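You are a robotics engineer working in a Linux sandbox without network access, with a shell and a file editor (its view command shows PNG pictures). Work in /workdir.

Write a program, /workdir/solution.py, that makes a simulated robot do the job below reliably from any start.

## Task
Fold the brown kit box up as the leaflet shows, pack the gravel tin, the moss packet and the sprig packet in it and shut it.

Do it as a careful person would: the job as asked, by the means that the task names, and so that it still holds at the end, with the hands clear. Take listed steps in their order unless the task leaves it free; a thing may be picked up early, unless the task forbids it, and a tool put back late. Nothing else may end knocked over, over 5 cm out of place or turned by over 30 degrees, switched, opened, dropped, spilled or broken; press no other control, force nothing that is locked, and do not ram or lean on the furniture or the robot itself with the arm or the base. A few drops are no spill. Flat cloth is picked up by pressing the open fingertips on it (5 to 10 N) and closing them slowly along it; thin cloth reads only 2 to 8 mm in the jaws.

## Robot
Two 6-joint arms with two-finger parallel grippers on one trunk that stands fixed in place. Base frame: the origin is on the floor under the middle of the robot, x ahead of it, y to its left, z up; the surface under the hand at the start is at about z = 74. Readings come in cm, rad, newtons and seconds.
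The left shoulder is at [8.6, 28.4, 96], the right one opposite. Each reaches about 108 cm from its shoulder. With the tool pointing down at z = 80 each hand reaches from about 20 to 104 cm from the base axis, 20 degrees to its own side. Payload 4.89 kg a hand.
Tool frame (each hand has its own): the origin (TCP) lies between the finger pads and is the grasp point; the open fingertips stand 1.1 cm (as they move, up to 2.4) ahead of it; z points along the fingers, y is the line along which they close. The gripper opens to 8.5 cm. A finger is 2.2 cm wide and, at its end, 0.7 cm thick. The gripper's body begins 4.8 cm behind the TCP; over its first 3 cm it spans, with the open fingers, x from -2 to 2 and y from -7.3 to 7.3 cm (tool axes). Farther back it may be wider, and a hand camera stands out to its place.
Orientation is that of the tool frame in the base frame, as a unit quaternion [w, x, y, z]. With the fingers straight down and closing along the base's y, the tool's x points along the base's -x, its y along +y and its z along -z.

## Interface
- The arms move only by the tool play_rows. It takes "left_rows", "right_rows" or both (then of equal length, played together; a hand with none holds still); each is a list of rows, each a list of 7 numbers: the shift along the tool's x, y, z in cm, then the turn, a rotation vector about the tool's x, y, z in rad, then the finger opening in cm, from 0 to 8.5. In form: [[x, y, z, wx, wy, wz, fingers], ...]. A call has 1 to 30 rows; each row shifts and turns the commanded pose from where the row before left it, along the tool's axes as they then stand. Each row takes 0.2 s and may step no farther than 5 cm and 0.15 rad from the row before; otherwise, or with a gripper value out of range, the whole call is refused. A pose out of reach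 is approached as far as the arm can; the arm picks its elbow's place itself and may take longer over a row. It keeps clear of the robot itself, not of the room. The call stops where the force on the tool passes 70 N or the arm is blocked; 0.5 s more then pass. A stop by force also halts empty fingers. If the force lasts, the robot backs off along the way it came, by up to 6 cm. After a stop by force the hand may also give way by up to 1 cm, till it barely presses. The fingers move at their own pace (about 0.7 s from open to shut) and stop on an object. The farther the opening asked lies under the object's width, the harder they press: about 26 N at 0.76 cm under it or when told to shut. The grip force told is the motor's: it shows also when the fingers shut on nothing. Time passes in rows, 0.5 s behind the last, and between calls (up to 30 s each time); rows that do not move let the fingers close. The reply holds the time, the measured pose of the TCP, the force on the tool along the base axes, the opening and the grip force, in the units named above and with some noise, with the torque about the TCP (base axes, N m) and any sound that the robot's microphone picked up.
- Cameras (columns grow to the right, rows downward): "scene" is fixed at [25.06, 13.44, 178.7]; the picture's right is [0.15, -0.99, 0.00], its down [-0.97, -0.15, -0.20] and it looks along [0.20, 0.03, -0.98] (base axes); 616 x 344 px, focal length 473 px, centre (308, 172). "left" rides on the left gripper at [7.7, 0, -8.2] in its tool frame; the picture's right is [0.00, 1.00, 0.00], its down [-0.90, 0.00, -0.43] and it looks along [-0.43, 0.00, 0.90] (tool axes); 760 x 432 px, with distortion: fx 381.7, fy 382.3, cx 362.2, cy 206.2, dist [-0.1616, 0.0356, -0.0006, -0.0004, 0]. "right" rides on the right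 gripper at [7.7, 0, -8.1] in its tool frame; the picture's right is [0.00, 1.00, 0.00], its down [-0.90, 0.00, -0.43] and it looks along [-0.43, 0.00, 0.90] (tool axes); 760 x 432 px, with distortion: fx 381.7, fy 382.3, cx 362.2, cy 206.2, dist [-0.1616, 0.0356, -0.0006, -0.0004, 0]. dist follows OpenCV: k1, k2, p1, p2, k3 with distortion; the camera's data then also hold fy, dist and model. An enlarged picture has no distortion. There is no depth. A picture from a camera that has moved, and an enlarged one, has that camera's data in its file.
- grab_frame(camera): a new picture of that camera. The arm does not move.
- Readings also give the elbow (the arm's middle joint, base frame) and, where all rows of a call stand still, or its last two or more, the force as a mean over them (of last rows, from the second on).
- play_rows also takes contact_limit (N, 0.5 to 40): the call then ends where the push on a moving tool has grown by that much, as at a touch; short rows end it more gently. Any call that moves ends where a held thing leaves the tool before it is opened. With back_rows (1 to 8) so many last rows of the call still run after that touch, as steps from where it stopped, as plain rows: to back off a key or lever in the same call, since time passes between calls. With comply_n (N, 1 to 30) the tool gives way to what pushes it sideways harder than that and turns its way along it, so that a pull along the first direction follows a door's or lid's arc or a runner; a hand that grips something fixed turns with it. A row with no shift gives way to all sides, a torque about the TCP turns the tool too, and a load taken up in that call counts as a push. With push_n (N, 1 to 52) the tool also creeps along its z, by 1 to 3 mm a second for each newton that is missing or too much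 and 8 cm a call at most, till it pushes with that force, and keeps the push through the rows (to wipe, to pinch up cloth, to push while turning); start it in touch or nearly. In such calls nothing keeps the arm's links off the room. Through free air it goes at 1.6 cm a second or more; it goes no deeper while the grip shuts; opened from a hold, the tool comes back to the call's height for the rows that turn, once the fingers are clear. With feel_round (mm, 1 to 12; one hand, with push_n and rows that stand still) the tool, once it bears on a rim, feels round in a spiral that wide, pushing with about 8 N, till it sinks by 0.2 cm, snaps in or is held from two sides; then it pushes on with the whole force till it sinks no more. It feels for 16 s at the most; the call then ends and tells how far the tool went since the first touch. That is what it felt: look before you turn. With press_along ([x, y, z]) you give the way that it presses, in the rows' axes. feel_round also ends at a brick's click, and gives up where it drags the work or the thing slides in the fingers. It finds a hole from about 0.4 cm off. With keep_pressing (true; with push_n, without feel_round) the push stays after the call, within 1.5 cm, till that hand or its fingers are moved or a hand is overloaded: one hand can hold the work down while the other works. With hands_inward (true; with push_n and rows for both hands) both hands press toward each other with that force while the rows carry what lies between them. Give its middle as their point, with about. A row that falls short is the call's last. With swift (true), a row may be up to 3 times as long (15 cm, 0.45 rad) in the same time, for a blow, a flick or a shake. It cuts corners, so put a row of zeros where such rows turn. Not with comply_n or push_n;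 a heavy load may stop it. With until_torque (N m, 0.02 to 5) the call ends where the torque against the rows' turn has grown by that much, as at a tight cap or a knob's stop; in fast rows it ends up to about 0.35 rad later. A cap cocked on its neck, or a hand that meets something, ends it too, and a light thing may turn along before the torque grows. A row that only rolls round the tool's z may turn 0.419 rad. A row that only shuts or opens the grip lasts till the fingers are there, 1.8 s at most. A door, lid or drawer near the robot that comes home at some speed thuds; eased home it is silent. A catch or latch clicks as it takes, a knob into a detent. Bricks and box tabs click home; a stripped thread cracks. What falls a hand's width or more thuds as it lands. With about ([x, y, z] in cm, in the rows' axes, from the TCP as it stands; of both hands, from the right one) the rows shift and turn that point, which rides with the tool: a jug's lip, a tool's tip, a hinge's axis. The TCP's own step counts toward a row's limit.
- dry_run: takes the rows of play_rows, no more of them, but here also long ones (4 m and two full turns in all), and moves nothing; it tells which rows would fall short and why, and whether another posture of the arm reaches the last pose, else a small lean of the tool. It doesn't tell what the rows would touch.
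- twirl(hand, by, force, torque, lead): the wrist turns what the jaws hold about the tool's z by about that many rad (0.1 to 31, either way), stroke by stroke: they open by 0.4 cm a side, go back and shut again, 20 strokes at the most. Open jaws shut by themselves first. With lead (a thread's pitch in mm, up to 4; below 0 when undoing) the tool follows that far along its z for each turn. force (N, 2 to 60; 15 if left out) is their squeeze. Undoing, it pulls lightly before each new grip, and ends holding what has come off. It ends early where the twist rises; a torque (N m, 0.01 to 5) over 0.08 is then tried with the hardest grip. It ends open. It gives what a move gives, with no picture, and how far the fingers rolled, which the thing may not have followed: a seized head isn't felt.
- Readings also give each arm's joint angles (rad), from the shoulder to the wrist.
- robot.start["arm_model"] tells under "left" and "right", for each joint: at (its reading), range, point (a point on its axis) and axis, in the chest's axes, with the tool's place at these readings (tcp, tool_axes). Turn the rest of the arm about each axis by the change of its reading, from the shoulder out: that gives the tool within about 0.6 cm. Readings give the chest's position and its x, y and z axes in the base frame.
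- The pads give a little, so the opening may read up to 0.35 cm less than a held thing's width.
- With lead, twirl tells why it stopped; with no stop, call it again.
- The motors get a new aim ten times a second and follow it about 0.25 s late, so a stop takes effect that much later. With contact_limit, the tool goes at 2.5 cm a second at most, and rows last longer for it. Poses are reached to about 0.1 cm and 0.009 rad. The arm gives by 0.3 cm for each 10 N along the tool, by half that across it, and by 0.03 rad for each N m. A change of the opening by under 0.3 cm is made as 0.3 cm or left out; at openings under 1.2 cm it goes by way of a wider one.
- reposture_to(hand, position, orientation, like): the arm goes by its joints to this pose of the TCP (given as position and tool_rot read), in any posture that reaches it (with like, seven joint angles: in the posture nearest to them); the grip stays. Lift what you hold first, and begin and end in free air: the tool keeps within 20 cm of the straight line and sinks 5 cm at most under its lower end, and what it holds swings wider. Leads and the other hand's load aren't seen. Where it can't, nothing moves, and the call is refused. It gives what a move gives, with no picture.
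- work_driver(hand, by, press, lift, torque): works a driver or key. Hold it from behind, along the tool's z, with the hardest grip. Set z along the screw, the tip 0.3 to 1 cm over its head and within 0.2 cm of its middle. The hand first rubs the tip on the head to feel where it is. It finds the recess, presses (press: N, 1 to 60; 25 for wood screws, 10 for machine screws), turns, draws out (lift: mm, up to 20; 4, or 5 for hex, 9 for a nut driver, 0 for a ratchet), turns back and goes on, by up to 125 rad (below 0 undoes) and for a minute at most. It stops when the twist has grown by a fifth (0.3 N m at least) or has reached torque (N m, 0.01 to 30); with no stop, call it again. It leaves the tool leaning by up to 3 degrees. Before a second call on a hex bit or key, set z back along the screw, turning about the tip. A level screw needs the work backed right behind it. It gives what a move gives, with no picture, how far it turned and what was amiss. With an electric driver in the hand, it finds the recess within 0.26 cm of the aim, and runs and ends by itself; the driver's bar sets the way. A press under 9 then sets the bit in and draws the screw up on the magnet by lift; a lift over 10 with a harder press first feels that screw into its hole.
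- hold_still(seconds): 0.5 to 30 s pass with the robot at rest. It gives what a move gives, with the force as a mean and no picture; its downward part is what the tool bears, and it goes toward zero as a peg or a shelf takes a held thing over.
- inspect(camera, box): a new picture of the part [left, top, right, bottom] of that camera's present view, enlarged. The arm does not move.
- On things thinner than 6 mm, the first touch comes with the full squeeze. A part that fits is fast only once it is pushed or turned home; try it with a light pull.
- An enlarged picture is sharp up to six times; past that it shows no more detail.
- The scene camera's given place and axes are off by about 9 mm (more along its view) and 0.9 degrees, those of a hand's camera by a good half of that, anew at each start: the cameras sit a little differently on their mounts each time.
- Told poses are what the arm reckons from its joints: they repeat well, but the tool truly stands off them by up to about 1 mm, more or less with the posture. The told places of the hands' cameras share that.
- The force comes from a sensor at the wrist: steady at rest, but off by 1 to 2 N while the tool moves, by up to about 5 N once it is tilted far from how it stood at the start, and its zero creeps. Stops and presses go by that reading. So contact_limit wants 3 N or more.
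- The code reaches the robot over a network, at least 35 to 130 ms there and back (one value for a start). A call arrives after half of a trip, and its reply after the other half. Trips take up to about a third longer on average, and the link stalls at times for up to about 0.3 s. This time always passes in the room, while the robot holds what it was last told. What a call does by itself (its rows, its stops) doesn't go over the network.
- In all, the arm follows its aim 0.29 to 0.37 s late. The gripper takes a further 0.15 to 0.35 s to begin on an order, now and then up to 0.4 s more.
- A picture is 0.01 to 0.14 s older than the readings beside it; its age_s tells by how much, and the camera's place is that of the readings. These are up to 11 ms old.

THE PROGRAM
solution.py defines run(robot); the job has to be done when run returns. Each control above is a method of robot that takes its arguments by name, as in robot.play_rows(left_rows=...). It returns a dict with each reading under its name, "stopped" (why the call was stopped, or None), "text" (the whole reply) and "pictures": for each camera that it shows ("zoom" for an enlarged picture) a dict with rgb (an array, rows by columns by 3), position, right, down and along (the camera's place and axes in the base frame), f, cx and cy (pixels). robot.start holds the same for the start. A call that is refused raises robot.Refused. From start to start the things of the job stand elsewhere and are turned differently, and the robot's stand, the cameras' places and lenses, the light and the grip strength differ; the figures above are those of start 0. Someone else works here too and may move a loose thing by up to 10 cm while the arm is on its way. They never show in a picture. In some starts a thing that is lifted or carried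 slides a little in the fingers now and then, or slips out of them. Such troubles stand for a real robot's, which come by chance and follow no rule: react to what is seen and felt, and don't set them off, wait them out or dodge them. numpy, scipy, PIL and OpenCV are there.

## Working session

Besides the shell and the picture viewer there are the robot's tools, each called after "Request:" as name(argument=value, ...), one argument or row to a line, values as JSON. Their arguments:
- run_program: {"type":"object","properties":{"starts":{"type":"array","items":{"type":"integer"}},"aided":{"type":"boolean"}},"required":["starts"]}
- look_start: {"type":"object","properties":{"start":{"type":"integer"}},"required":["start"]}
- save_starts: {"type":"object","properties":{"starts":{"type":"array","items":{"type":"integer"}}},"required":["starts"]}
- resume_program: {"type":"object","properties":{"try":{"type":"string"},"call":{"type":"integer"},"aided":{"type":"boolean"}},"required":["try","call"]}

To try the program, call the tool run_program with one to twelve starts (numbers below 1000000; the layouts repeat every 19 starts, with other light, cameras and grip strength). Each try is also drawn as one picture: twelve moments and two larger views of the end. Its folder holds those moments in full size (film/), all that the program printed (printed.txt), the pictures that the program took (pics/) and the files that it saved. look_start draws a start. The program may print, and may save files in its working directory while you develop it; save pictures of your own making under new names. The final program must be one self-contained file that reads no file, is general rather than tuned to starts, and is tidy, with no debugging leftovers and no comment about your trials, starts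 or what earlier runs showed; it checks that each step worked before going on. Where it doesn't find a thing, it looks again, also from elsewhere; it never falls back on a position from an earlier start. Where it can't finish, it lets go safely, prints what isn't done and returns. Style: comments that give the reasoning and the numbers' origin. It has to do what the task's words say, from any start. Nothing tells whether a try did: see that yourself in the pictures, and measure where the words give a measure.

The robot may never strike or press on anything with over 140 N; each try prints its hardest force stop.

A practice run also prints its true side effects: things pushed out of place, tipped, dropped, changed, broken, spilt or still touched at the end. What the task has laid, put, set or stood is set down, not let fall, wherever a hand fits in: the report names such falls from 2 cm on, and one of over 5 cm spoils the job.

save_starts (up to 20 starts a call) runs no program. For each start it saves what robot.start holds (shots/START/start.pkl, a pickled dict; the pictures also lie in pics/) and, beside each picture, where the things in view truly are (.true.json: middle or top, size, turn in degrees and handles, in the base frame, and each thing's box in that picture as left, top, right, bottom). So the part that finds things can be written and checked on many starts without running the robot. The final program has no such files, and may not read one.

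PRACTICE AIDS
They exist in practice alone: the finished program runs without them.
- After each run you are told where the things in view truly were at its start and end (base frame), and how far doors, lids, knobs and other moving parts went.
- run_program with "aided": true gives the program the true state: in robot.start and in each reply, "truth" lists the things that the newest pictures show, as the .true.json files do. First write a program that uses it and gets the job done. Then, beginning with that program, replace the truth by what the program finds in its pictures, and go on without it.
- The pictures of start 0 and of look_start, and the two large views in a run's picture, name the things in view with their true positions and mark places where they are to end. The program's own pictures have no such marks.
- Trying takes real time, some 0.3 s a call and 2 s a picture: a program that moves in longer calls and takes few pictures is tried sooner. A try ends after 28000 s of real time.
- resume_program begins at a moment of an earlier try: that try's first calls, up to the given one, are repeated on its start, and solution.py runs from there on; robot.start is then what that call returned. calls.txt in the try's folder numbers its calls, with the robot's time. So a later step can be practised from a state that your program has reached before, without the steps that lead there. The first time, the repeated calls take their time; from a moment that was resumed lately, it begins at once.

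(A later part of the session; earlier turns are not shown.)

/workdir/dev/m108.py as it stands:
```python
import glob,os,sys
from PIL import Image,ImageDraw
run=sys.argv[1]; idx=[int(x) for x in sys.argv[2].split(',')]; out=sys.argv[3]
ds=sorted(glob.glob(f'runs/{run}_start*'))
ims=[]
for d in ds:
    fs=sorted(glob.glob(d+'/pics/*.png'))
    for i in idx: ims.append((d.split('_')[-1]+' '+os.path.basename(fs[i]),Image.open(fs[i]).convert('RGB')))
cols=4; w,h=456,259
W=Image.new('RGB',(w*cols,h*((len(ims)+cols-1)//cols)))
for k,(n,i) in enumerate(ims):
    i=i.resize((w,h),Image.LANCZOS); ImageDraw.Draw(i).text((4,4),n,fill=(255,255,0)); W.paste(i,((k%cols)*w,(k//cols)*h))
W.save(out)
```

Request:
run_program(
  starts=[86,87,88,89,90,91,92,93,94,95],
)

```text
start 86: the program ran to its end; ended at 875 s after 434 calls; force stops 0; side effects: none; picture: runs/123_start86/film.png
truly, at the start (base frame, cm): brown kit box middle [39.3, 11.7, 74.1], turned -19.0 degrees; gravel tin middle [48.9, -15.9, 75.0], turned -35.0 degrees; brown kit box inside top [39.3, 11.8, 74.3], turned -19.0 degrees; moss packet middle [35.9, -17.7, 75.0], turned -75.0 degrees; sprig packet middle [58.3, -23.5, 75.0], turned 88.0 degrees; leaflet middle [77.7, 21.2, 87.3], turned -95.0 degrees; brown kit box right back ear middle [54.4, 19.5, 74.1], turned to 0.0 degrees (shut 90.0, open 0.0); brown kit box right lid wing middle [57.3, 31.5, 74.1], turned to 0.0 degrees (shut 90.0, open 0.0); brown kit box right side middle [50.5, 7.9, 74.1], turned to 0.0 degrees (shut 90.0, open 0.0); brown kit box back wall middle [43.2, 23.4, 74.1], turned to -0.0 degrees (shut 90.0, open 0.0); brown kit box lid middle [46.9, 34.5, 74.1], turned to 0.0 degrees (shut 90.0, open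 0.0); brown kit box lid flap middle [50.5, 45.3, 74.1], turned to 0.0 degrees (shut 90.0, open 0.0); brown kit box right front ear middle [46.6, -3.7, 74.1], turned to -0.0 degrees (shut 90.0, open 0.0)
truly, at the end (base frame, cm): brown kit box wall top middle [46.0, -17.6, 79.4], turned to 92.3 degrees (shut 90.0, open 0.0); brown kit box front wall middle [46.0, -18.0, 76.8], turned to 89.5 degrees (shut 90.0, open 0.0); brown kit box lid flap middle [46.0, -16.9, 77.0], turned to 85.3 degrees (shut 90.0, open 0.0); brown kit box inner wall middle [46.0, -17.3, 76.8], turned to 88.1 degrees (shut 90.0, open 0.0); brown kit box lid middle [46.0, -7.6, 79.3], turned to 93.2 degrees (shut 90.0, open 0.0); brown kit box right lid wing middle [54.7, -7.9, 77.2], turned to 90.0 degrees (shut 90.0, open 0.0); brown kit box right side middle [55.1, -8.2, 76.8], turned to 89.5 degrees (shut 90.0, open 0.0); brown kit box left lid wing middle [37.3, -8.0, 77.2], turned to 89.5 degrees (shut 90.0, open 0.0); brown kit box left side middle [36.8, -8.4, 76.8], turned to 89.5 degrees (shut 90.0, open 0.0); brown kit box back wall middle [45.9, 1.5, 76.8], turned to 87.7 degrees (shut 90.0, open 0.0); leaflet middle [77.7, 21.2, 87.3], turned -95.0 degrees
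truly, parts that move: brown kit box right back ear turns from 90 (shut) to 0 (open) degrees: 0 at the start, 0 to 149.8 on the way, 89.5 at the end; brown kit box right lid wing turns from 90 (shut) to 0 (open) degrees: 0 at the start, 0 to 154.5 on the way, 90 at the end; brown kit box right side turns from 90 (shut) to 0 (open) degrees: 0 at the start, 0 to 129.5 on the way, 89.5 at the end; brown kit box back wall turns from 90 (shut) to 0 (open) degrees: -0 at the start, -0.2 to 90.6 on the way, 87.7 at the end; brown kit box lid turns from 90 (shut) to 0 (open) degrees: 0 at the start, -2.5 to 93.2 on the way, 93.2 at the end; brown kit box lid flap turns from 90 (shut) to 0 (open) degrees: 0 at the start, 0 to 110.6 on the way, 85.3 at the end; brown kit box right front ear turns from 90 (shut) to 0 (open) degrees: -0 at the start, -0 to 138.7 on the way, 89.6 at the end; brown kit box left lid wing turns from 90 (shut) to 0 (open) degrees: 0 at the start, 0 to 153.4 on the way, 89.5 at the end
Trying again: the moss packet is not between the fingers
The box is folded, packed and shut.

start 87: the program ran to its end; ended at 779 s after 380 calls; force stops 0; side effects: none; picture: runs/123_start87/film.png
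truly, at the start (base frame, cm): brown kit box middle [47.4, 20.0, 74.1], turned -11.0 degrees; gravel tin middle [67.0, -3.3, 75.0], turned 84.0 degrees; brown kit box inside top [47.4, 20.2, 74.3], turned -11.0 degrees; moss packet middle [37.8, -6.3, 75.0], turned 84.0 degrees; sprig packet middle [51.6, -15.7, 75.0], turned 34.0 degrees; brown kit box right back ear middle [61.3, 29.7, 74.1], turned to 0.0 degrees (shut 90.0, open 0.0); leaflet middle [77.6, 37.0, 87.3], turned -85.0 degrees; brown kit box back wall middle [49.8, 32.1, 74.1], turned to -0.0 degrees (shut 90.0, open 0.0); brown kit box right side middle [59.0, 17.7, 74.1], turned to 0.0 degrees (shut 90.0, open 0.0); brown kit box right lid wing middle [62.7, 41.9, 74.1], turned to 0.0 degrees (shut 90.0, open 0.0); brown kit box lid middle [52.1, 43.7, 74.1], turned to 0.0 degrees (shut 90.0, open 0.0); brown kit box left back ear middle [38.2, 34.3, 74.1], turned to 0.0 degrees (shut 90.0, open 0.0); brown kit box right front ear middle [56.6, 5.7, 74.1], turned to -0.0 degrees (shut 90.0, open 0.0); brown kit box left side middle [35.8, 22.3, 74.1], turned to 0.0 degrees (shut 90.0, open 0.0); brown kit box left lid wing middle [41.6, 46.1, 74.1], turned to 0.0 degrees (shut 90.0, open 0.0); brown kit box front wall middle [45.0, 7.9, 74.1], turned to -0.0 degrees (shut 90.0, open 0.0)
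truly, at the end (base frame, cm): brown kit box wall top middle [46.2, -17.0, 79.4], turned to 94.4 degrees (shut 90.0, open 0.0); brown kit box front wall middle [46.2, -17.4, 76.8], turned to 89.5 degrees (shut 90.0, open 0.0); brown kit box lid flap middle [46.2, -16.3, 76.9], turned to 85.1 degrees (shut 90.0, open 0.0); brown kit box inner wall middle [46.2, -16.7, 76.8], turned to 86.1 degrees (shut 90.0, open 0.0); brown kit box lid middle [46.3, -7.0, 79.3], turned to 93.4 degrees (shut 90.0, open 0.0); brown kit box right lid wing middle [55.0, -7.4, 77.2], turned to 88.9 degrees (shut 90.0, open 0.0); brown kit box right side middle [55.5, -7.8, 76.8], turned to 89.8 degrees (shut 90.0, open 0.0); brown kit box left lid wing middle [37.6, -7.2, 77.2], turned to 90.6 degrees (shut 90.0, open 0.0); brown kit box left side middle [37.1, -7.6, 76.8], turned to 89.8 degrees (shut 90.0, open 0.0); brown kit box back wall middle [46.4, 2.1, 76.8], turned to 87.7 degrees (shut 90.0, open 0.0); leaflet middle [77.6, 37.0, 87.3], turned -85.0 degrees
truly, parts that move: brown kit box right back ear turns from 90 (shut) to 0 (open) degrees: 0 at the start, 0 to 150 on the way, 89.5 at the end; brown kit box back wall turns from 90 (shut) to 0 (open) degrees: -0 at the start, -0.2 to 90.5 on the way, 87.7 at the end; brown kit box right side turns from 90 (shut) to 0 (open) degrees: 0 at the start, 0 to 131 on the way, 89.8 at the end; brown kit box right lid wing turns from 90 (shut) to 0 (open) degrees: 0 at the start, 0 to 152.5 on the way, 88.9 at the end; brown kit box lid turns from 90 (shut) to 0 (open) degrees: 0 at the start, -2.5 to 93.4 on the way, 93.4 at the end; brown kit box left back ear turns from 90 (shut) to 0 (open) degrees: 0 at the start, -0.1 to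 149.1 on the way, 89.5 at the end; brown kit box right front ear turns from 90 (shut) to 0 (open) degrees: -0 at the start, -0 to 138.1 on the way, 89.6 at the end; brown kit box left side turns from 90 (shut) to 0 (open) degrees: 0 at the start, 0 to 129.6 on the way, 89.8 at the end
The box is folded, packed and shut.

start 88: the program ran to its end; ended at 811 s after 396 calls; force stops 0; side effects: none; picture: runs/123_start88/film.png
truly, at the start (base frame, cm): brown kit box middle [47.1, 8.3, 74.1], turned -19.0 degrees; gravel tin middle [65.0, -7.4, 75.0], turned 100.0 degrees; brown kit box inside top [47.2, 8.5, 74.3], turned -19.0 degrees; moss packet middle [62.1, -22.2, 75.0], turned 146.0 degrees; sprig packet middle [33.8, -23.4, 75.0], turned 23.0 degrees; brown kit box back wall middle [51.1, 20.0, 74.1], turned to -0.0 degrees (shut 90.0, open 0.0); brown kit box right back ear middle [62.2, 16.2, 74.1], turned to 0.0 degrees (shut 90.0, open 0.0); brown kit box right side middle [58.4, 4.5, 74.1], turned to 0.0 degrees (shut 90.0, open 0.0); brown kit box lid middle [54.8, 31.2, 74.1], turned to 0.0 degrees (shut 90.0, open 0.0); brown kit box left back ear middle [39.9, 23.7, 74.1], turned to 0.0 degrees (shut 90.0, open 0.0); brown kit box right lid wing middle [65.2, 28.1, 74.1], turned to 0.0 degrees (shut 90.0, open 0.0); brown kit box left side middle [35.9, 12.1, 74.1], turned to 0.0 degrees (shut 90.0, open 0.0); brown kit box left lid wing middle [44.7, 34.9, 74.1], turned to 0.0 degrees (shut 90.0, open 0.0); leaflet middle [83.0, 17.2, 87.3], turned -91.0 degrees; brown kit box front wall middle [43.2, -3.4, 74.1], turned to -0.0 degrees (shut 90.0, open 0.0); brown kit box right front ear middle [54.4, -7.1, 74.1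], turned to -0.0 degrees (shut 90.0, open 0.0)
truly, at the end (base frame, cm): brown kit box wall top middle [45.8, -17.3, 79.4], turned to 94.4 degrees (shut 90.0, open 0.0); brown kit box front wall middle [45.8, -17.6, 76.8], turned to 89.5 degrees (shut 90.0, open 0.0); brown kit box lid flap middle [45.8, -16.5, 77.0], turned to 85.6 degrees (shut 90.0, open 0.0); brown kit box inner wall middle [45.8, -16.9, 76.8], turned to 85.9 degrees (shut 90.0, open 0.0); brown kit box lid middle [45.7, -7.2, 79.3], turned to 93.1 degrees (shut 90.0, open 0.0); brown kit box right lid wing middle [54.4, -7.5, 77.2], turned to 90.9 degrees (shut 90.0, open 0.0); brown kit box right side middle [54.9, -7.9, 76.8], turned to 89.7 degrees (shut 90.0, open 0.0); brown kit box left lid wing middle [37.0, -7.6, 77.2], turned to 90.1 degrees (shut 90.0, open 0.0); brown kit box left side middle [36.6, -8.0, 76.8], turned to 89.7 degrees (shut 90.0, open 0.0); brown kit box back wall middle [45.7, 1.8, 76.8], turned to 87.7 degrees (shut 90.0, open 0.0); leaflet middle [83.0, 17.2, 87.3], turned -91.0 degrees
truly, parts that move: brown kit box back wall turns from 90 (shut) to 0 (open) degrees: -0 at the start, -0.2 to 90.6 on the way, 87.7 at the end; brown kit box right back ear turns from 90 (shut) to 0 (open) degrees: 0 at the start, 0 to 149.8 on the way, 89.5 at the end; brown kit box right side turns from 90 (shut) to 0 (open) degrees: 0 at the start, 0 to 131.5 on the way, 89.7 at the end; brown kit box lid turns from 90 (shut) to 0 (open) degrees: 0 at the start, -2.5 to 93.1 on the way, 93.1 at the end; brown kit box left back ear turns from 90 (shut) to 0 (open) degrees: 0 at the start, -0.2 to 151.4 on the way, 89.5 at the end; brown kit box right lid wing turns from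 90 (shut) to 0 (open) degrees: 0 at the start, 0 to 155.9 on the way, 90.9 at the end; brown kit box left side turns from 90 (shut) to 0 (open) degrees: 0 at the start, 0 to 131.1 on the way, 89.7 at the end; brown kit box left lid wing turns from 90 (shut) to 0 (open) degrees: 0 at the start, 0 to 154.7 on the way, 90.1 at the end
The box is folded, packed and shut.

start 89: the program ran to its end; ended at 779 s after 381 calls; force stops 0; side effects: none; picture: runs/123_start89/film.png
truly, at the start (base frame, cm): brown kit box middle [47.8, 20.5, 74.1], turned -13.0 degrees; gravel tin middle [77.2, 0.4, 75.0], turned 99.0 degrees; brown kit box inside top [47.8, 20.6, 74.3], turned -13.0 degrees; moss packet middle [50.8, -11.3, 75.0], turned -8.0 degrees; sprig packet middle [48.8, -25.1, 75.0], turned 23.0 degrees; leaflet middle [85.1, 40.6, 87.3], turned -92.0 degrees; brown kit box right back ear middle [62.0, 29.8, 74.1], turned to 0.0 degrees (shut 90.0, open 0.0); brown kit box right lid wing middle [63.8, 41.9, 74.1], turned to 0.0 degrees (shut 90.0, open 0.0); brown kit box right side middle [59.3, 17.8, 74.1], turned to 0.0 degrees (shut 90.0, open 0.0); brown kit box back wall middle [50.6, 32.5, 74.1], turned to -0.0 degrees (shut 90.0, open 0.0); brown kit box lid middle [53.2, 44.0, 74.1], turned to 0.0 degrees (shut 90.0, open 0.0); brown kit box lid flap middle [55.8, 55.0, 74.1], turned to 0.0 degrees (shut 90.0, open 0.0); brown kit box right front ear middle [56.5, 5.9, 74.1], turned to -0.0 degrees (shut 90.0, open 0.0); brown kit box left lid wing middle [42.8, 46.7, 74.1], turned to 0.0 degrees (shut 90.0, open 0.0); brown kit box left back ear middle [39.0, 35.1, 74.1], turned to 0.0 degrees (shut 90.0, open 0.0);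 brown kit box front wall middle [45.0, 8.5, 74.1], turned to -0.0 degrees (shut 90.0, open 0.0)
truly, at the end (base frame, cm): brown kit box wall top middle [54.2, -17.2, 79.4], turned to 94.7 degrees (shut 90.0, open 0.0); brown kit box front wall middle [54.2, -17.6, 76.8], turned to 89.5 degrees (shut 90.0, open 0.0); brown kit box lid flap middle [54.2, -16.5, 76.9], turned to 85.0 degrees (shut 90.0, open 0.0); brown kit box inner wall middle [54.2, -16.9, 76.8], turned to 85.7 degrees (shut 90.0, open 0.0); brown kit box lid middle [54.3, -7.2, 79.3], turned to 93.4 degrees (shut 90.0, open 0.0); brown kit box right lid wing middle [63.0, -7.6, 77.2], turned to 90.2 degrees (shut 90.0, open 0.0); brown kit box right side middle [63.4, -8.0, 76.8], turned to 89.9 degrees (shut 90.0, open 0.0); brown kit box left lid wing middle [45.5, -7.4, 77.2], turned to 88.6 degrees (shut 90.0, open 0.0); brown kit box left side middle [45.1, -7.8, 76.8], turned to 89.8 degrees (shut 90.0, open 0.0); brown kit box back wall middle [54.4, 1.9, 76.8], turned to 87.7 degrees (shut 90.0, open 0.0); leaflet middle [85.1, 40.6, 87.3], turned -92.0 degrees
truly, parts that move: brown kit box right back ear turns from 90 (shut) to 0 (open) degrees: 0 at the start, -0.2 to 150.5 on the way, 89.5 at the end; brown kit box right lid wing turns from 90 (shut) to 0 (open) degrees: 0 at the start, 0 to 155 on the way, 90.2 at the end; brown kit box right side turns from 90 (shut) to 0 (open) degrees: 0 at the start, 0 to 132.9 on the way, 89.9 at the end; brown kit box back wall turns from 90 (shut) to 0 (open) degrees: -0 at the start, -0.2 to 90.5 on the way, 87.7 at the end; brown kit box lid turns from 90 (shut) to 0 (open) degrees: 0 at the start, -2.5 to 93.4 on the way, 93.4 at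 the end; brown kit box lid flap turns from 90 (shut) to 0 (open) degrees: 0 at the start, 0 to 108.3 on the way, 85 at the end; brown kit box right front ear turns from 90 (shut) to 0 (open) degrees: -0 at the start, -0 to 138.5 on the way, 89.6 at the end; brown kit box left lid wing turns from 90 (shut) to 0 (open) degrees: 0 at the start, 0 to 151.9 on the way, 88.6 at the end
The box is folded, packed and shut.

start 90: the program ran to its end; ended at 806 s after 396 calls; force stops 0; side effects: none; picture: runs/123_start90/film.png
truly, at the start (base frame, cm): brown kit box middle [50.1, 9.6, 74.1], turned 34.0 degrees; gravel tin middle [42.7, -23.3, 75.0], turned 85.0 degrees; brown kit box inside top [50.0, 9.7, 74.3], turned 34.0 degrees; moss packet middle [55.3, -26.7, 75.0], turned 72.0 degrees; sprig packet middle [36.8, -31.5, 75.0], turned 164.0 degrees; brown kit box right front ear middle [66.7, 6.0, 74.1], turned to -0.0 degrees (shut 90.0, open 0.0); brown kit box right side middle [59.9, 16.2, 74.1], turned to -0.0 degrees (shut 90.0, open 0.0); brown kit box front wall middle [56.9, -0.6, 74.1], turned to -0.0 degrees (shut 90.0, open 0.0); brown kit box wall top middle [58.6, -3.1, 74.1], turned to -0.0 degrees (shut 90.0, open 0.0); brown kit box inner wall middle [60.2, -5.6, 74.1], turned to -0.0 degrees (shut 90.0, open 0.0); leaflet middle [87.4, 13.1, 87.3], turned -87.0 degrees; brown kit box right back ear middle [53.1, 26.3, 74.1], turned to 0.0 degrees (shut 90.0, open 0.0); brown kit box left front ear middle [47.1, -7.2, 74.1], turned to -0.0 degrees (shut 90.0, open 0.0); brown kit box left side middle [40.3, 3.0, 74.1], turned to 0.0 degrees (shut 90.0, open 0.0); brown kit box back wall middle [43.2, 19.8, 74.1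], turned to -0.0 degrees (shut 90.0, open 0.0); brown kit box left back ear middle [33.5, 13.2, 74.1], turned to 0.0 degrees (shut 90.0, open 0.0)
truly, at the end (base frame, cm): brown kit box wall top middle [49.0, -17.6, 79.4], turned to 94.3 degrees (shut 90.0, open 0.0); brown kit box lid flap middle [49.0, -16.8, 77.1], turned to 85.6 degrees (shut 90.0, open 0.0); brown kit box front wall middle [49.0, -17.9, 76.8], turned to 89.5 degrees (shut 90.0, open 0.0); brown kit box inner wall middle [49.0, -17.3, 76.8], turned to 86.1 degrees (shut 90.0, open 0.0); brown kit box lid middle [49.1, -7.5, 79.4], turned to 92.9 degrees (shut 90.0, open 0.0); brown kit box right lid wing middle [57.8, -7.9, 77.3], turned to 90.9 degrees (shut 90.0, open 0.0); brown kit box right side middle [58.3, -8.3, 76.8], turned to 89.9 degrees (shut 90.0, open 0.0); brown kit box left lid wing middle [40.4, -7.8, 77.3], turned to 89.5 degrees (shut 90.0, open 0.0); brown kit box left side middle [39.9, -8.2, 76.8], turned to 89.7 degrees (shut 90.0, open 0.0); brown kit box back wall middle [49.2, 1.5, 76.8], turned to 87.6 degrees (shut 90.0, open 0.0); leaflet middle [87.4, 13.1, 87.3], turned -87.0 degrees
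truly, parts that move: brown kit box right front ear turns from 90 (shut) to 0 (open) degrees: -0 at the start, -0.1 to 140.6 on the way, 89.6 at the end; brown kit box right side turns from 90 (shut) to 0 (open) degrees: -0 at the start, -0 to 134.2 on the way, 89.9 at the end; brown kit box front wall turns from 90 (shut) to 0 (open) degrees: -0 at the start, -0 to 91.3 on the way, 89.5 at the end; brown kit box wall top turns from 90 (shut) to 0 (open) degrees: -0 at the start, -0 to 97.4 on the way, 94.3 at the end; brown kit box inner wall turns from 90 (shut) to 0 (open) degrees: -0 at the start, -0 to 109.3 on the way, 86.1 at the end; brown kit box right back ear turns from 90 (shut) to 0 (open) degrees: 0 at the start, -0.3 to 150.5 on the way, 89.5 at the end; brown kit box left front ear turns from 90 (shut) to 0 (open) degrees: -0 at the start, -0 to 138.6 on the way, 89.6 at the end; brown kit box left side turns from 90 (shut) to 0 (open) degrees: 0 at the start, 0 to 127 on the way, 89.7 at the end
The box is folded, packed and shut.

start 91: the program ran to its end; ended at 846 s after 417 calls; force stops 0; side effects: none; picture: runs/123_start91/film.png
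truly, at the start (base frame, cm): brown kit box middle [49.5, 11.6, 74.1], turned 23.0 degrees; gravel tin middle [44.3, -18.8, 75.0], turned 84.0 degrees; brown kit box inside top [49.4, 11.8, 74.3], turned 23.0 degrees; moss packet middle [61.5, -25.1, 75.0], turned -62.0 degrees; sprig packet middle [71.5, -23.5, 75.0], turned 159.0 degrees; brown kit box right side middle [60.3, 16.3, 74.1], turned to 0.0 degrees (shut 90.0, open 0.0); brown kit box front wall middle [54.4, 0.3, 74.1], turned to -0.0 degrees (shut 90.0, open 0.0); brown kit box back wall middle [44.6, 23.0, 74.1], turned to -0.0 degrees (shut 90.0, open 0.0); brown kit box right front ear middle [65.2, 5.1, 74.1], turned to -0.0 degrees (shut 90.0, open 0.0); brown kit box right back ear middle [55.4, 27.6, 74.1], turned to 0.0 degrees (shut 90.0, open 0.0); brown kit box wall top middle [55.5, -2.4, 74.1], turned to -0.0 degrees (shut 90.0, open 0.0); brown kit box left side middle [38.6, 7.0, 74.1], turned to 0.0 degrees (shut 90.0, open 0.0); brown kit box inner wall middle [56.7, -5.1, 74.1], turned to -0.0 degrees (shut 90.0, open 0.0); brown kit box left front ear middle [43.5, -4.3, 74.1], turned to -0.0 degrees (shut 90.0, open 0.0); brown kit box left back ear middle [33.8, 18.2, 74.1], turned to 0.0 degrees (shut 90.0, open 0.0); leaflet middle [86.2, 13.7, 87.3], turned -88.0 degrees
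truly, at the end (base frame, cm): brown kit box wall top middle [54.3, -17.4, 79.4], turned to 94.0 degrees (shut 90.0, open 0.0); brown kit box front wall middle [54.3, -17.7, 76.8], turned to 89.5 degrees (shut 90.0, open 0.0); brown kit box lid flap middle [54.3, -16.6, 76.9], turned to 85.3 degrees (shut 90.0, open 0.0); brown kit box inner wall middle [54.3, -17.0, 76.8], turned to 86.3 degrees (shut 90.0, open 0.0); brown kit box lid middle [54.4, -7.3, 79.3], turned to 93.3 degrees (shut 90.0, open 0.0); brown kit box right lid wing middle [63.1, -7.7, 77.2], turned to 91.1 degrees (shut 90.0, open 0.0); brown kit box right side middle [63.6, -8.1, 76.8], turned to 89.7 degrees (shut 90.0, open 0.0); brown kit box left lid wing middle [45.7, -7.5, 77.2], turned to 88.9 degrees (shut 90.0, open 0.0); brown kit box left side middle [45.2, -7.9, 76.8], turned to 89.7 degrees (shut 90.0, open 0.0); brown kit box back wall middle [54.5, 1.7, 76.8], turned to 87.7 degrees (shut 90.0, open 0.0); leaflet middle [86.2, 13.7, 87.3], turned -88.0 degrees
truly, parts that move: brown kit box right side turns from 90 (shut) to 0 (open) degrees: 0 at the start, 0 to 130.9 on the way, 89.7 at the end; brown kit box front wall turns from 90 (shut) to 0 (open) degrees: -0 at the start, -0 to 91.2 on the way, 89.5 at the end; brown kit box back wall turns from 90 (shut) to 0 (open) degrees: -0 at the start, -0.2 to 90.6 on the way, 87.7 at the end; brown kit box right front ear turns from 90 (shut) to 0 (open) degrees: -0 at the start, -0 to 140.2 on the way, 89.6 at the end; brown kit box right back ear turns from 90 (shut) to 0 (open) degrees: 0 at the start, 0 to 152.5 on the way, 89.5 at the end; brown kit box wall top turns from 90 (shut) to 0 (open) degrees: -0 at the start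, -0 to 97.2 on the way, 94 at the end; brown kit box left side turns from 90 (shut) to 0 (open) degrees: 0 at the start, 0 to 129.7 on the way, 89.7 at the end; brown kit box inner wall turns from 90 (shut) to 0 (open) degrees: -0 at the start, -0 to 109.7 on the way, 86.3 at the end
The box is folded, packed and shut.

start 92: the program ran to its end; ended at 806 s after 400 calls; force stops 0; side effects: none; picture: runs/123_start92/film.png
truly, at the start (base frame, cm): brown kit box middle [50.8, 7.7, 74.1], turned 14.0 degrees; gravel tin middle [41.0, -22.1, 75.0], turned -45.0 degrees; brown kit box inside top [50.8, 7.9, 74.3], turned 14.0 degrees; moss packet middle [55.9, -33.4, 75.0], turned 128.0 degrees; sprig packet middle [51.4, -21.4, 75.0], turned -57.0 degrees; brown kit box right side middle [62.3, 10.6, 74.1], turned to 0.0 degrees (shut 90.0, open 0.0); brown kit box back wall middle [47.9, 19.7, 74.1], turned to -0.0 degrees (shut 90.0, open 0.0); brown kit box right back ear middle [59.3, 22.5, 74.1], turned to 0.0 degrees (shut 90.0, open 0.0); brown kit box front wall middle [53.8, -4.2, 74.1], turned to -0.0 degrees (shut 90.0, open 0.0); brown kit box right front ear middle [65.2, -1.3, 74.1], turned to -0.0 degrees (shut 90.0, open 0.0); leaflet middle [81.3, 2.6, 87.3], turned -100.0 degrees; brown kit box left side middle [39.4, 4.9, 74.1], turned to 0.0 degrees (shut 90.0, open 0.0); brown kit box wall top middle [54.5, -7.1, 74.1], turned to -0.0 degrees (shut 90.0, open 0.0); brown kit box left back ear middle [36.4, 16.8, 74.1], turned to 0.0 degrees (shut 90.0, open 0.0); brown kit box inner wall middle [55.2, -10.0, 74.1], turned to -0.0 degrees (shut 90.0, open 0.0); brown kit box left front ear middle [42.3, -7.0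, 74.1], turned to -0.0 degrees (shut 90.0, open 0.0)
truly, at the end (base frame, cm): brown kit box wall top middle [49.1, -17.8, 79.4], turned to 94.2 degrees (shut 90.0, open 0.0); brown kit box front wall middle [49.1, -18.2, 76.8], turned to 89.5 degrees (shut 90.0, open 0.0); brown kit box lid flap middle [49.0, -17.0, 77.0], turned to 85.6 degrees (shut 90.0, open 0.0); brown kit box inner wall middle [49.1, -17.5, 76.8], turned to 85.9 degrees (shut 90.0, open 0.0); brown kit box lid middle [48.9, -7.8, 79.3], turned to 93.2 degrees (shut 90.0, open 0.0); brown kit box right lid wing middle [57.6, -7.9, 77.2], turned to 90.8 degrees (shut 90.0, open 0.0); brown kit box right side middle [58.1, -8.3, 76.8], turned to 89.7 degrees (shut 90.0, open 0.0); brown kit box left lid wing middle [40.2, -8.2, 77.2], turned to 90.4 degrees (shut 90.0, open 0.0); brown kit box left side middle [39.7, -8.6, 76.8], turned to 89.7 degrees (shut 90.0, open 0.0); brown kit box back wall middle [48.7, 1.3, 76.8], turned to 87.7 degrees (shut 90.0, open 0.0); leaflet middle [81.3, 2.6, 87.3], turned -100.0 degrees
truly, parts that move: brown kit box right side turns from 90 (shut) to 0 (open) degrees: 0 at the start, 0 to 128.8 on the way, 89.7 at the end; brown kit box back wall turns from 90 (shut) to 0 (open) degrees: -0 at the start, -0.2 to 91 on the way, 87.7 at the end; brown kit box right back ear turns from 90 (shut) to 0 (open) degrees: 0 at the start, 0 to 149.4 on the way, 89.5 at the end; brown kit box front wall turns from 90 (shut) to 0 (open) degrees: -0 at the start, -0 to 91.2 on the way, 89.5 at the end; brown kit box right front ear turns from 90 (shut) to 0 (open) degrees: -0 at the start, -0 to 138.8 on the way, 89.6 at the end; brown kit box left side turns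 from 90 (shut) to 0 (open) degrees: 0 at the start, 0 to 129.4 on the way, 89.7 at the end; brown kit box wall top turns from 90 (shut) to 0 (open) degrees: -0 at the start, -0 to 97.4 on the way, 94.2 at the end; brown kit box left back ear turns from 90 (shut) to 0 (open) degrees: 0 at the start, -0.1 to 151.5 on the way, 89.5 at the end
The box is folded, packed and shut.

start 93: the program ran to its end; ended at 837 s after 417 calls; force stops 0; side effects: none; picture: runs/123_start93/film.png
truly, at the start (base frame, cm): brown kit box middle [40.2, 20.3, 74.1], turned 7.0 degrees; gravel tin middle [43.5, -18.3, 75.0], turned -66.0 degrees; brown kit box inside top [40.2, 20.5, 74.3], turned 7.0 degrees; moss packet middle [28.2, -1.8, 75.0], turned -167.0 degrees; sprig packet middle [53.0, -11.2, 75.0], turned 172.0 degrees; leaflet middle [71.2, 27.4, 87.3], turned -79.0 degrees; brown kit box right side middle [51.9, 21.8, 74.1], turned to 0.0 degrees (shut 90.0, open 0.0); brown kit box right back ear middle [50.4, 34.0, 74.1], turned to 0.0 degrees (shut 90.0, open 0.0); brown kit box right front ear middle [53.5, 9.7, 74.1], turned to -0.0 degrees (shut 90.0, open 0.0); brown kit box back wall middle [38.7, 32.6, 74.1], turned to -0.0 degrees (shut 90.0, open 0.0); brown kit box right lid wing middle [47.8, 46.0, 74.1], turned to 0.0 degrees (shut 90.0, open 0.0); brown kit box inner wall middle [42.5, 2.2, 74.1], turned to -0.0 degrees (shut 90.0, open 0.0); brown kit box front wall middle [41.8, 8.1, 74.1], turned to -0.0 degrees (shut 90.0, open 0.0); brown kit box wall top middle [42.1, 5.1, 74.1], turned to -0.0 degrees (shut 90.0, open 0.0); brown kit box lid middle [37.2, 44.3, 74.1], turned to 0.0 degrees (shut 90.0, open 0.0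); brown kit box left side middle [28.5, 18.8, 74.1], turned to 0.0 degrees (shut 90.0, open 0.0)
truly, at the end (base frame, cm): brown kit box wall top middle [40.5, -17.7, 79.4], turned to 93.9 degrees (shut 90.0, open 0.0); brown kit box front wall middle [40.5, -18.0, 76.8], turned to 89.5 degrees (shut 90.0, open 0.0); brown kit box lid flap middle [40.5, -16.9, 76.9], turned to 85.2 degrees (shut 90.0, open 0.0); brown kit box inner wall middle [40.5, -17.3, 76.8], turned to 86.6 degrees (shut 90.0, open 0.0); brown kit box lid middle [40.4, -7.6, 79.3], turned to 93.3 degrees (shut 90.0, open 0.0); brown kit box right lid wing middle [49.1, -7.9, 77.2], turned to 90.7 degrees (shut 90.0, open 0.0); brown kit box right side middle [49.6, -8.3, 76.8], turned to 89.8 degrees (shut 90.0, open 0.0); brown kit box left lid wing middle [31.7, -8.0, 77.2], turned to 89.4 degrees (shut 90.0, open 0.0); brown kit box left side middle [31.3, -8.4, 76.8], turned to 89.7 degrees (shut 90.0, open 0.0); brown kit box back wall middle [40.4, 1.4, 76.8], turned to 87.7 degrees (shut 90.0, open 0.0); leaflet middle [71.2, 27.4, 87.3], turned -79.0 degrees
truly, parts that move: brown kit box right side turns from 90 (shut) to 0 (open) degrees: 0 at the start, 0 to 131.5 on the way, 89.8 at the end; brown kit box right back ear turns from 90 (shut) to 0 (open) degrees: 0 at the start, 0 to 150.3 on the way, 89.5 at the end; brown kit box right front ear turns from 90 (shut) to 0 (open) degrees: -0 at the start, -0 to 140.4 on the way, 89.6 at the end; brown kit box back wall turns from 90 (shut) to 0 (open) degrees: -0 at the start, -0.2 to 90.5 on the way, 87.7 at the end; brown kit box right lid wing turns from 90 (shut) to 0 (open) degrees: 0 at the start, 0 to 155.5 on the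 way, 90.7 at the end; brown kit box inner wall turns from 90 (shut) to 0 (open) degrees: -0 at the start, -0 to 110.5 on the way, 86.6 at the end; brown kit box front wall turns from 90 (shut) to 0 (open) degrees: -0 at the start, -0 to 91.2 on the way, 89.5 at the end; brown kit box wall top turns from 90 (shut) to 0 (open) degrees: -0 at the start, -0 to 96.9 on the way, 93.9 at the end
Trying again: the sprig packet is not between the fingers
The box is folded, packed and shut.

start 94: the program ran to its end; ended at 790 s after 387 calls; force stops 0; side effects: none; picture: runs/123_start94/film.png
truly, at the start (base frame, cm): brown kit box middle [41.8, 15.2, 74.1], turned 1.0 degrees; gravel tin middle [63.1, -3.5, 75.0], turned -141.0 degrees; brown kit box inside top [41.8, 15.3, 74.3], turned 1.0 degrees; moss packet middle [28.7, -17.5, 75.0], turned 40.0 degrees; sprig packet middle [40.0, -13.3, 75.0], turned 44.0 degrees; leaflet middle [69.4, 34.9, 87.3], turned -96.0 degrees; brown kit box right back ear middle [53.3, 27.7, 74.1], turned to 0.0 degrees (shut 90.0, open 0.0); brown kit box right lid wing middle [52.1, 39.9, 74.1], turned to 0.0 degrees (shut 90.0, open 0.0); brown kit box right side middle [53.6, 15.4, 74.1], turned to 0.0 degrees (shut 90.0, open 0.0); brown kit box back wall middle [41.5, 27.5, 74.1], turned to -0.0 degrees (shut 90.0, open 0.0); brown kit box lid middle [41.3, 39.3, 74.1], turned to 0.0 degrees (shut 90.0, open 0.0); brown kit box right front ear middle [53.9, 3.2, 74.1], turned to -0.0 degrees (shut 90.0, open 0.0); brown kit box inner wall middle [42.2, -3.1, 74.1], turned to -0.0 degrees (shut 90.0, open 0.0); brown kit box lid flap middle [41.0, 50.6, 74.1], turned to 0.0 degrees (shut 90.0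, open 0.0)
truly, at the end (base frame, cm): brown kit box wall top middle [40.0, -17.7, 79.4], turned to 94.1 degrees (shut 90.0, open 0.0); brown kit box front wall middle [40.0, -18.0, 76.8], turned to 89.5 degrees (shut 90.0, open 0.0); brown kit box inner wall middle [40.0, -17.3, 76.8], turned to 86.3 degrees (shut 90.0, open 0.0); brown kit box lid flap middle [40.0, -16.9, 76.8], turned to 84.8 degrees (shut 90.0, open 0.0); brown kit box lid middle [40.2, -7.6, 79.2], turned to 93.6 degrees (shut 90.0, open 0.0); brown kit box right lid wing middle [48.8, -8.1, 77.1], turned to 91.9 degrees (shut 90.0, open 0.0); brown kit box right side middle [49.3, -8.5, 76.8], turned to 90.7 degrees (shut 90.0, open 0.0); brown kit box left lid wing middle [31.5, -7.8, 77.1], turned to 89.4 degrees (shut 90.0, open 0.0); brown kit box left side middle [31.0, -8.1, 76.8], turned to 89.7 degrees (shut 90.0, open 0.0); brown kit box back wall middle [40.4, 1.5, 76.8], turned to 87.7 degrees (shut 90.0, open 0.0); leaflet middle [69.4, 34.9, 87.3], turned -96.0 degrees
truly, parts that move: brown kit box right back ear turns from 90 (shut) to 0 (open) degrees: 0 at the start, -0.1 to 150.8 on the way, 89.5 at the end; brown kit box right lid wing turns from 90 (shut) to 0 (open) degrees: 0 at the start, 0 to 157.6 on the way, 91.9 at the end; brown kit box right side turns from 90 (shut) to 0 (open) degrees: 0 at the start, 0 to 132.3 on the way, 90.7 at the end; brown kit box back wall turns from 90 (shut) to 0 (open) degrees: -0 at the start, -0.2 to 90.5 on the way, 87.7 at the end; brown kit box lid turns from 90 (shut) to 0 (open) degrees: 0 at the start, -2.5 to 93.6 on the way, 93.6 at the end; brown kit box right front ear turns from 90 (shut) to 0 (open) degrees: -0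 at the start, -0 to 137.9 on the way, 89.6 at the end; brown kit box inner wall turns from 90 (shut) to 0 (open) degrees: -0 at the start, -0 to 109.8 on the way, 86.3 at the end; brown kit box lid flap turns from 90 (shut) to 0 (open) degrees: 0 at the start, 0 to 109.2 on the way, 84.8 at the end
The box is folded, packed and shut.

start 95: the program ran to its end; ended at 776 s after 386 calls; force stops 0; side effects: none; picture: runs/123_start95/film.png
truly, at the start (base frame, cm): brown kit box middle [42.5, 22.5, 74.1], turned -8.0 degrees; gravel tin middle [48.6, -15.0, 75.0], turned -128.0 degrees; brown kit box inside top [42.5, 22.7, 74.3], turned -8.0 degrees; moss packet middle [36.6, -18.9, 75.0], turned 28.0 degrees; sprig packet middle [67.0, -2.5, 75.0], turned -123.0 degrees; leaflet middle [77.9, 28.3, 87.3], turned -91.0 degrees; brown kit box right back ear middle [56.0, 32.9, 74.1], turned to 0.0 degrees (shut 90.0, open 0.0); brown kit box right lid wing middle [56.8, 45.1, 74.1], turned to 0.0 degrees (shut 90.0, open 0.0); brown kit box right side middle [54.2, 20.8, 74.1], turned to 0.0 degrees (shut 90.0, open 0.0); brown kit box back wall middle [44.3, 34.7, 74.1], turned to -0.0 degrees (shut 90.0, open 0.0); brown kit box lid middle [46.0, 46.4, 74.1], turned to 0.0 degrees (shut 90.0, open 0.0); brown kit box lid flap middle [47.7, 57.6, 74.1], turned to 0.0 degrees (shut 90.0, open 0.0); brown kit box right front ear middle [52.4, 8.6, 74.1], turned to -0.0 degrees (shut 90.0, open 0.0); brown kit box left back ear middle [32.6, 36.4, 74.1], turned to 0.0 degrees (shut 90.0, open 0.0); brown kit box left lid wing middle [35.4, 48.3, 74.1], turned to 0.0 degrees (shut 90.0, open 0.0); brown kit box inner wall middle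 [39.8, 4.4, 74.1], turned to -0.0 degrees (shut 90.0, open 0.0)
truly, at the end (base frame, cm): brown kit box wall top middle [48.4, -17.7, 79.4], turned to 94.6 degrees (shut 90.0, open 0.0); brown kit box front wall middle [48.4, -18.0, 76.8], turned to 89.5 degrees (shut 90.0, open 0.0); brown kit box lid flap middle [48.4, -16.9, 77.0], turned to 85.4 degrees (shut 90.0, open 0.0); brown kit box inner wall middle [48.4, -17.4, 76.8], turned to 85.8 degrees (shut 90.0, open 0.0); brown kit box lid middle [48.5, -7.6, 79.3], turned to 93.1 degrees (shut 90.0, open 0.0); brown kit box right lid wing middle [57.2, -8.0, 77.2], turned to 89.5 degrees (shut 90.0, open 0.0); brown kit box right side middle [57.6, -8.4, 76.8], turned to 90.8 degrees (shut 90.0, open 0.0); brown kit box left lid wing middle [39.8, -7.9, 77.2], turned to 89.8 degrees (shut 90.0, open 0.0); brown kit box left side middle [39.3, -8.3, 76.8], turned to 89.8 degrees (shut 90.0, open 0.0); brown kit box back wall middle [48.5, 1.4, 76.8], turned to 87.6 degrees (shut 90.0, open 0.0); leaflet middle [77.9, 28.3, 87.3], turned -91.0 degrees
truly, parts that move: brown kit box right back ear turns from 90 (shut) to 0 (open) degrees: 0 at the start, -0.2 to 152.1 on the way, 89.5 at the end; brown kit box right lid wing turns from 90 (shut) to 0 (open) degrees: 0 at the start, 0 to 153.2 on the way, 89.5 at the end; brown kit box right side turns from 90 (shut) to 0 (open) degrees: 0 at the start, 0 to 133.5 on the way, 90.8 at the end; brown kit box back wall turns from 90 (shut) to 0 (open) degrees: -0 at the start, -0.2 to 90.5 on the way, 87.6 at the end; brown kit box lid turns from 90 (shut) to 0 (open) degrees: 0 at the start, -2.5 to 93.1 on the way, 93.1 at the end; brown kit box lid flap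 turns from 90 (shut) to 0 (open) degrees: 0 at the start, 0 to 110.9 on the way, 85.4 at the end; brown kit box right front ear turns from 90 (shut) to 0 (open) degrees: -0 at the start, -0 to 137.6 on the way, 89.6 at the end; brown kit box left back ear turns from 90 (shut) to 0 (open) degrees: 0 at the start, 0 to 149.7 on the way, 89.5 at the end
The box is folded, packed and shut.
```

```bash
cd /workdir && cp solution.py dev/solution_123.py && cp -r src dev/src_123 && cat mk.py && python3 dev/m108.py 123 -14,-2 pics/m108.png; ls runs | grep '^123' ; wc solution.py
```

```text
#!/usr/bin/env python3
"""mk.py final | dev [LAST] [RUN START STEP] ; builds solution.py"""
import sys,glob,re,os
src=''.join(open(f).read() for f in sorted(glob.glob('/workdir/src/*.py')))
a=sys.argv[1:]
if a[0]=='dev':
    names=open('/workdir/dev/stepnames.txt').read().split()
    last=a[1] if len(a)>1 and a[1]!='-' else names[-1]; first=names[0]; st=None
    if len(a)>2:
        d=f'/workdir/runs/{int(a[2]):03d}_start{a[3]}'; first=a[4]
        l=[l for l in open(d+'/states.txt') if l.startswith(first+' ')][int(a[5]) if len(a)>5 else 0]
        _,n,st=l.split(' ',2); tot=re.search(r'^end (\d+)',open(d+'/printed.txt').read(),re.M); off=len(open(d+'/calls.txt').readlines())-int(tot.group(1)) if tot else 0; print('resume',os.path.basename(d),'call',int(n)+off,'(offset',off,')')
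    src+=open('/workdir/dev/z_debug.py').read()+f'STEP_NAMES={names!r}\nFIRST={first!r}\nLAST={last!r}\nSTATE={st}\nSAVE={os.environ.get("SAVE","1")}\n'
    if os.path.exists('/workdir/dev/extra.py'): src+=open('/workdir/dev/extra.py').read()
else: src=src.rstrip()+'\n'
open('/workdir/solution.py','w').write(src)
compile(src,'solution.py','exec')
123_start86
123_start87
123_start88
123_start89
123_start90
123_start91
123_start92
123_start93
123_start94
123_start95
 1634  9920 81264 solution.py
```

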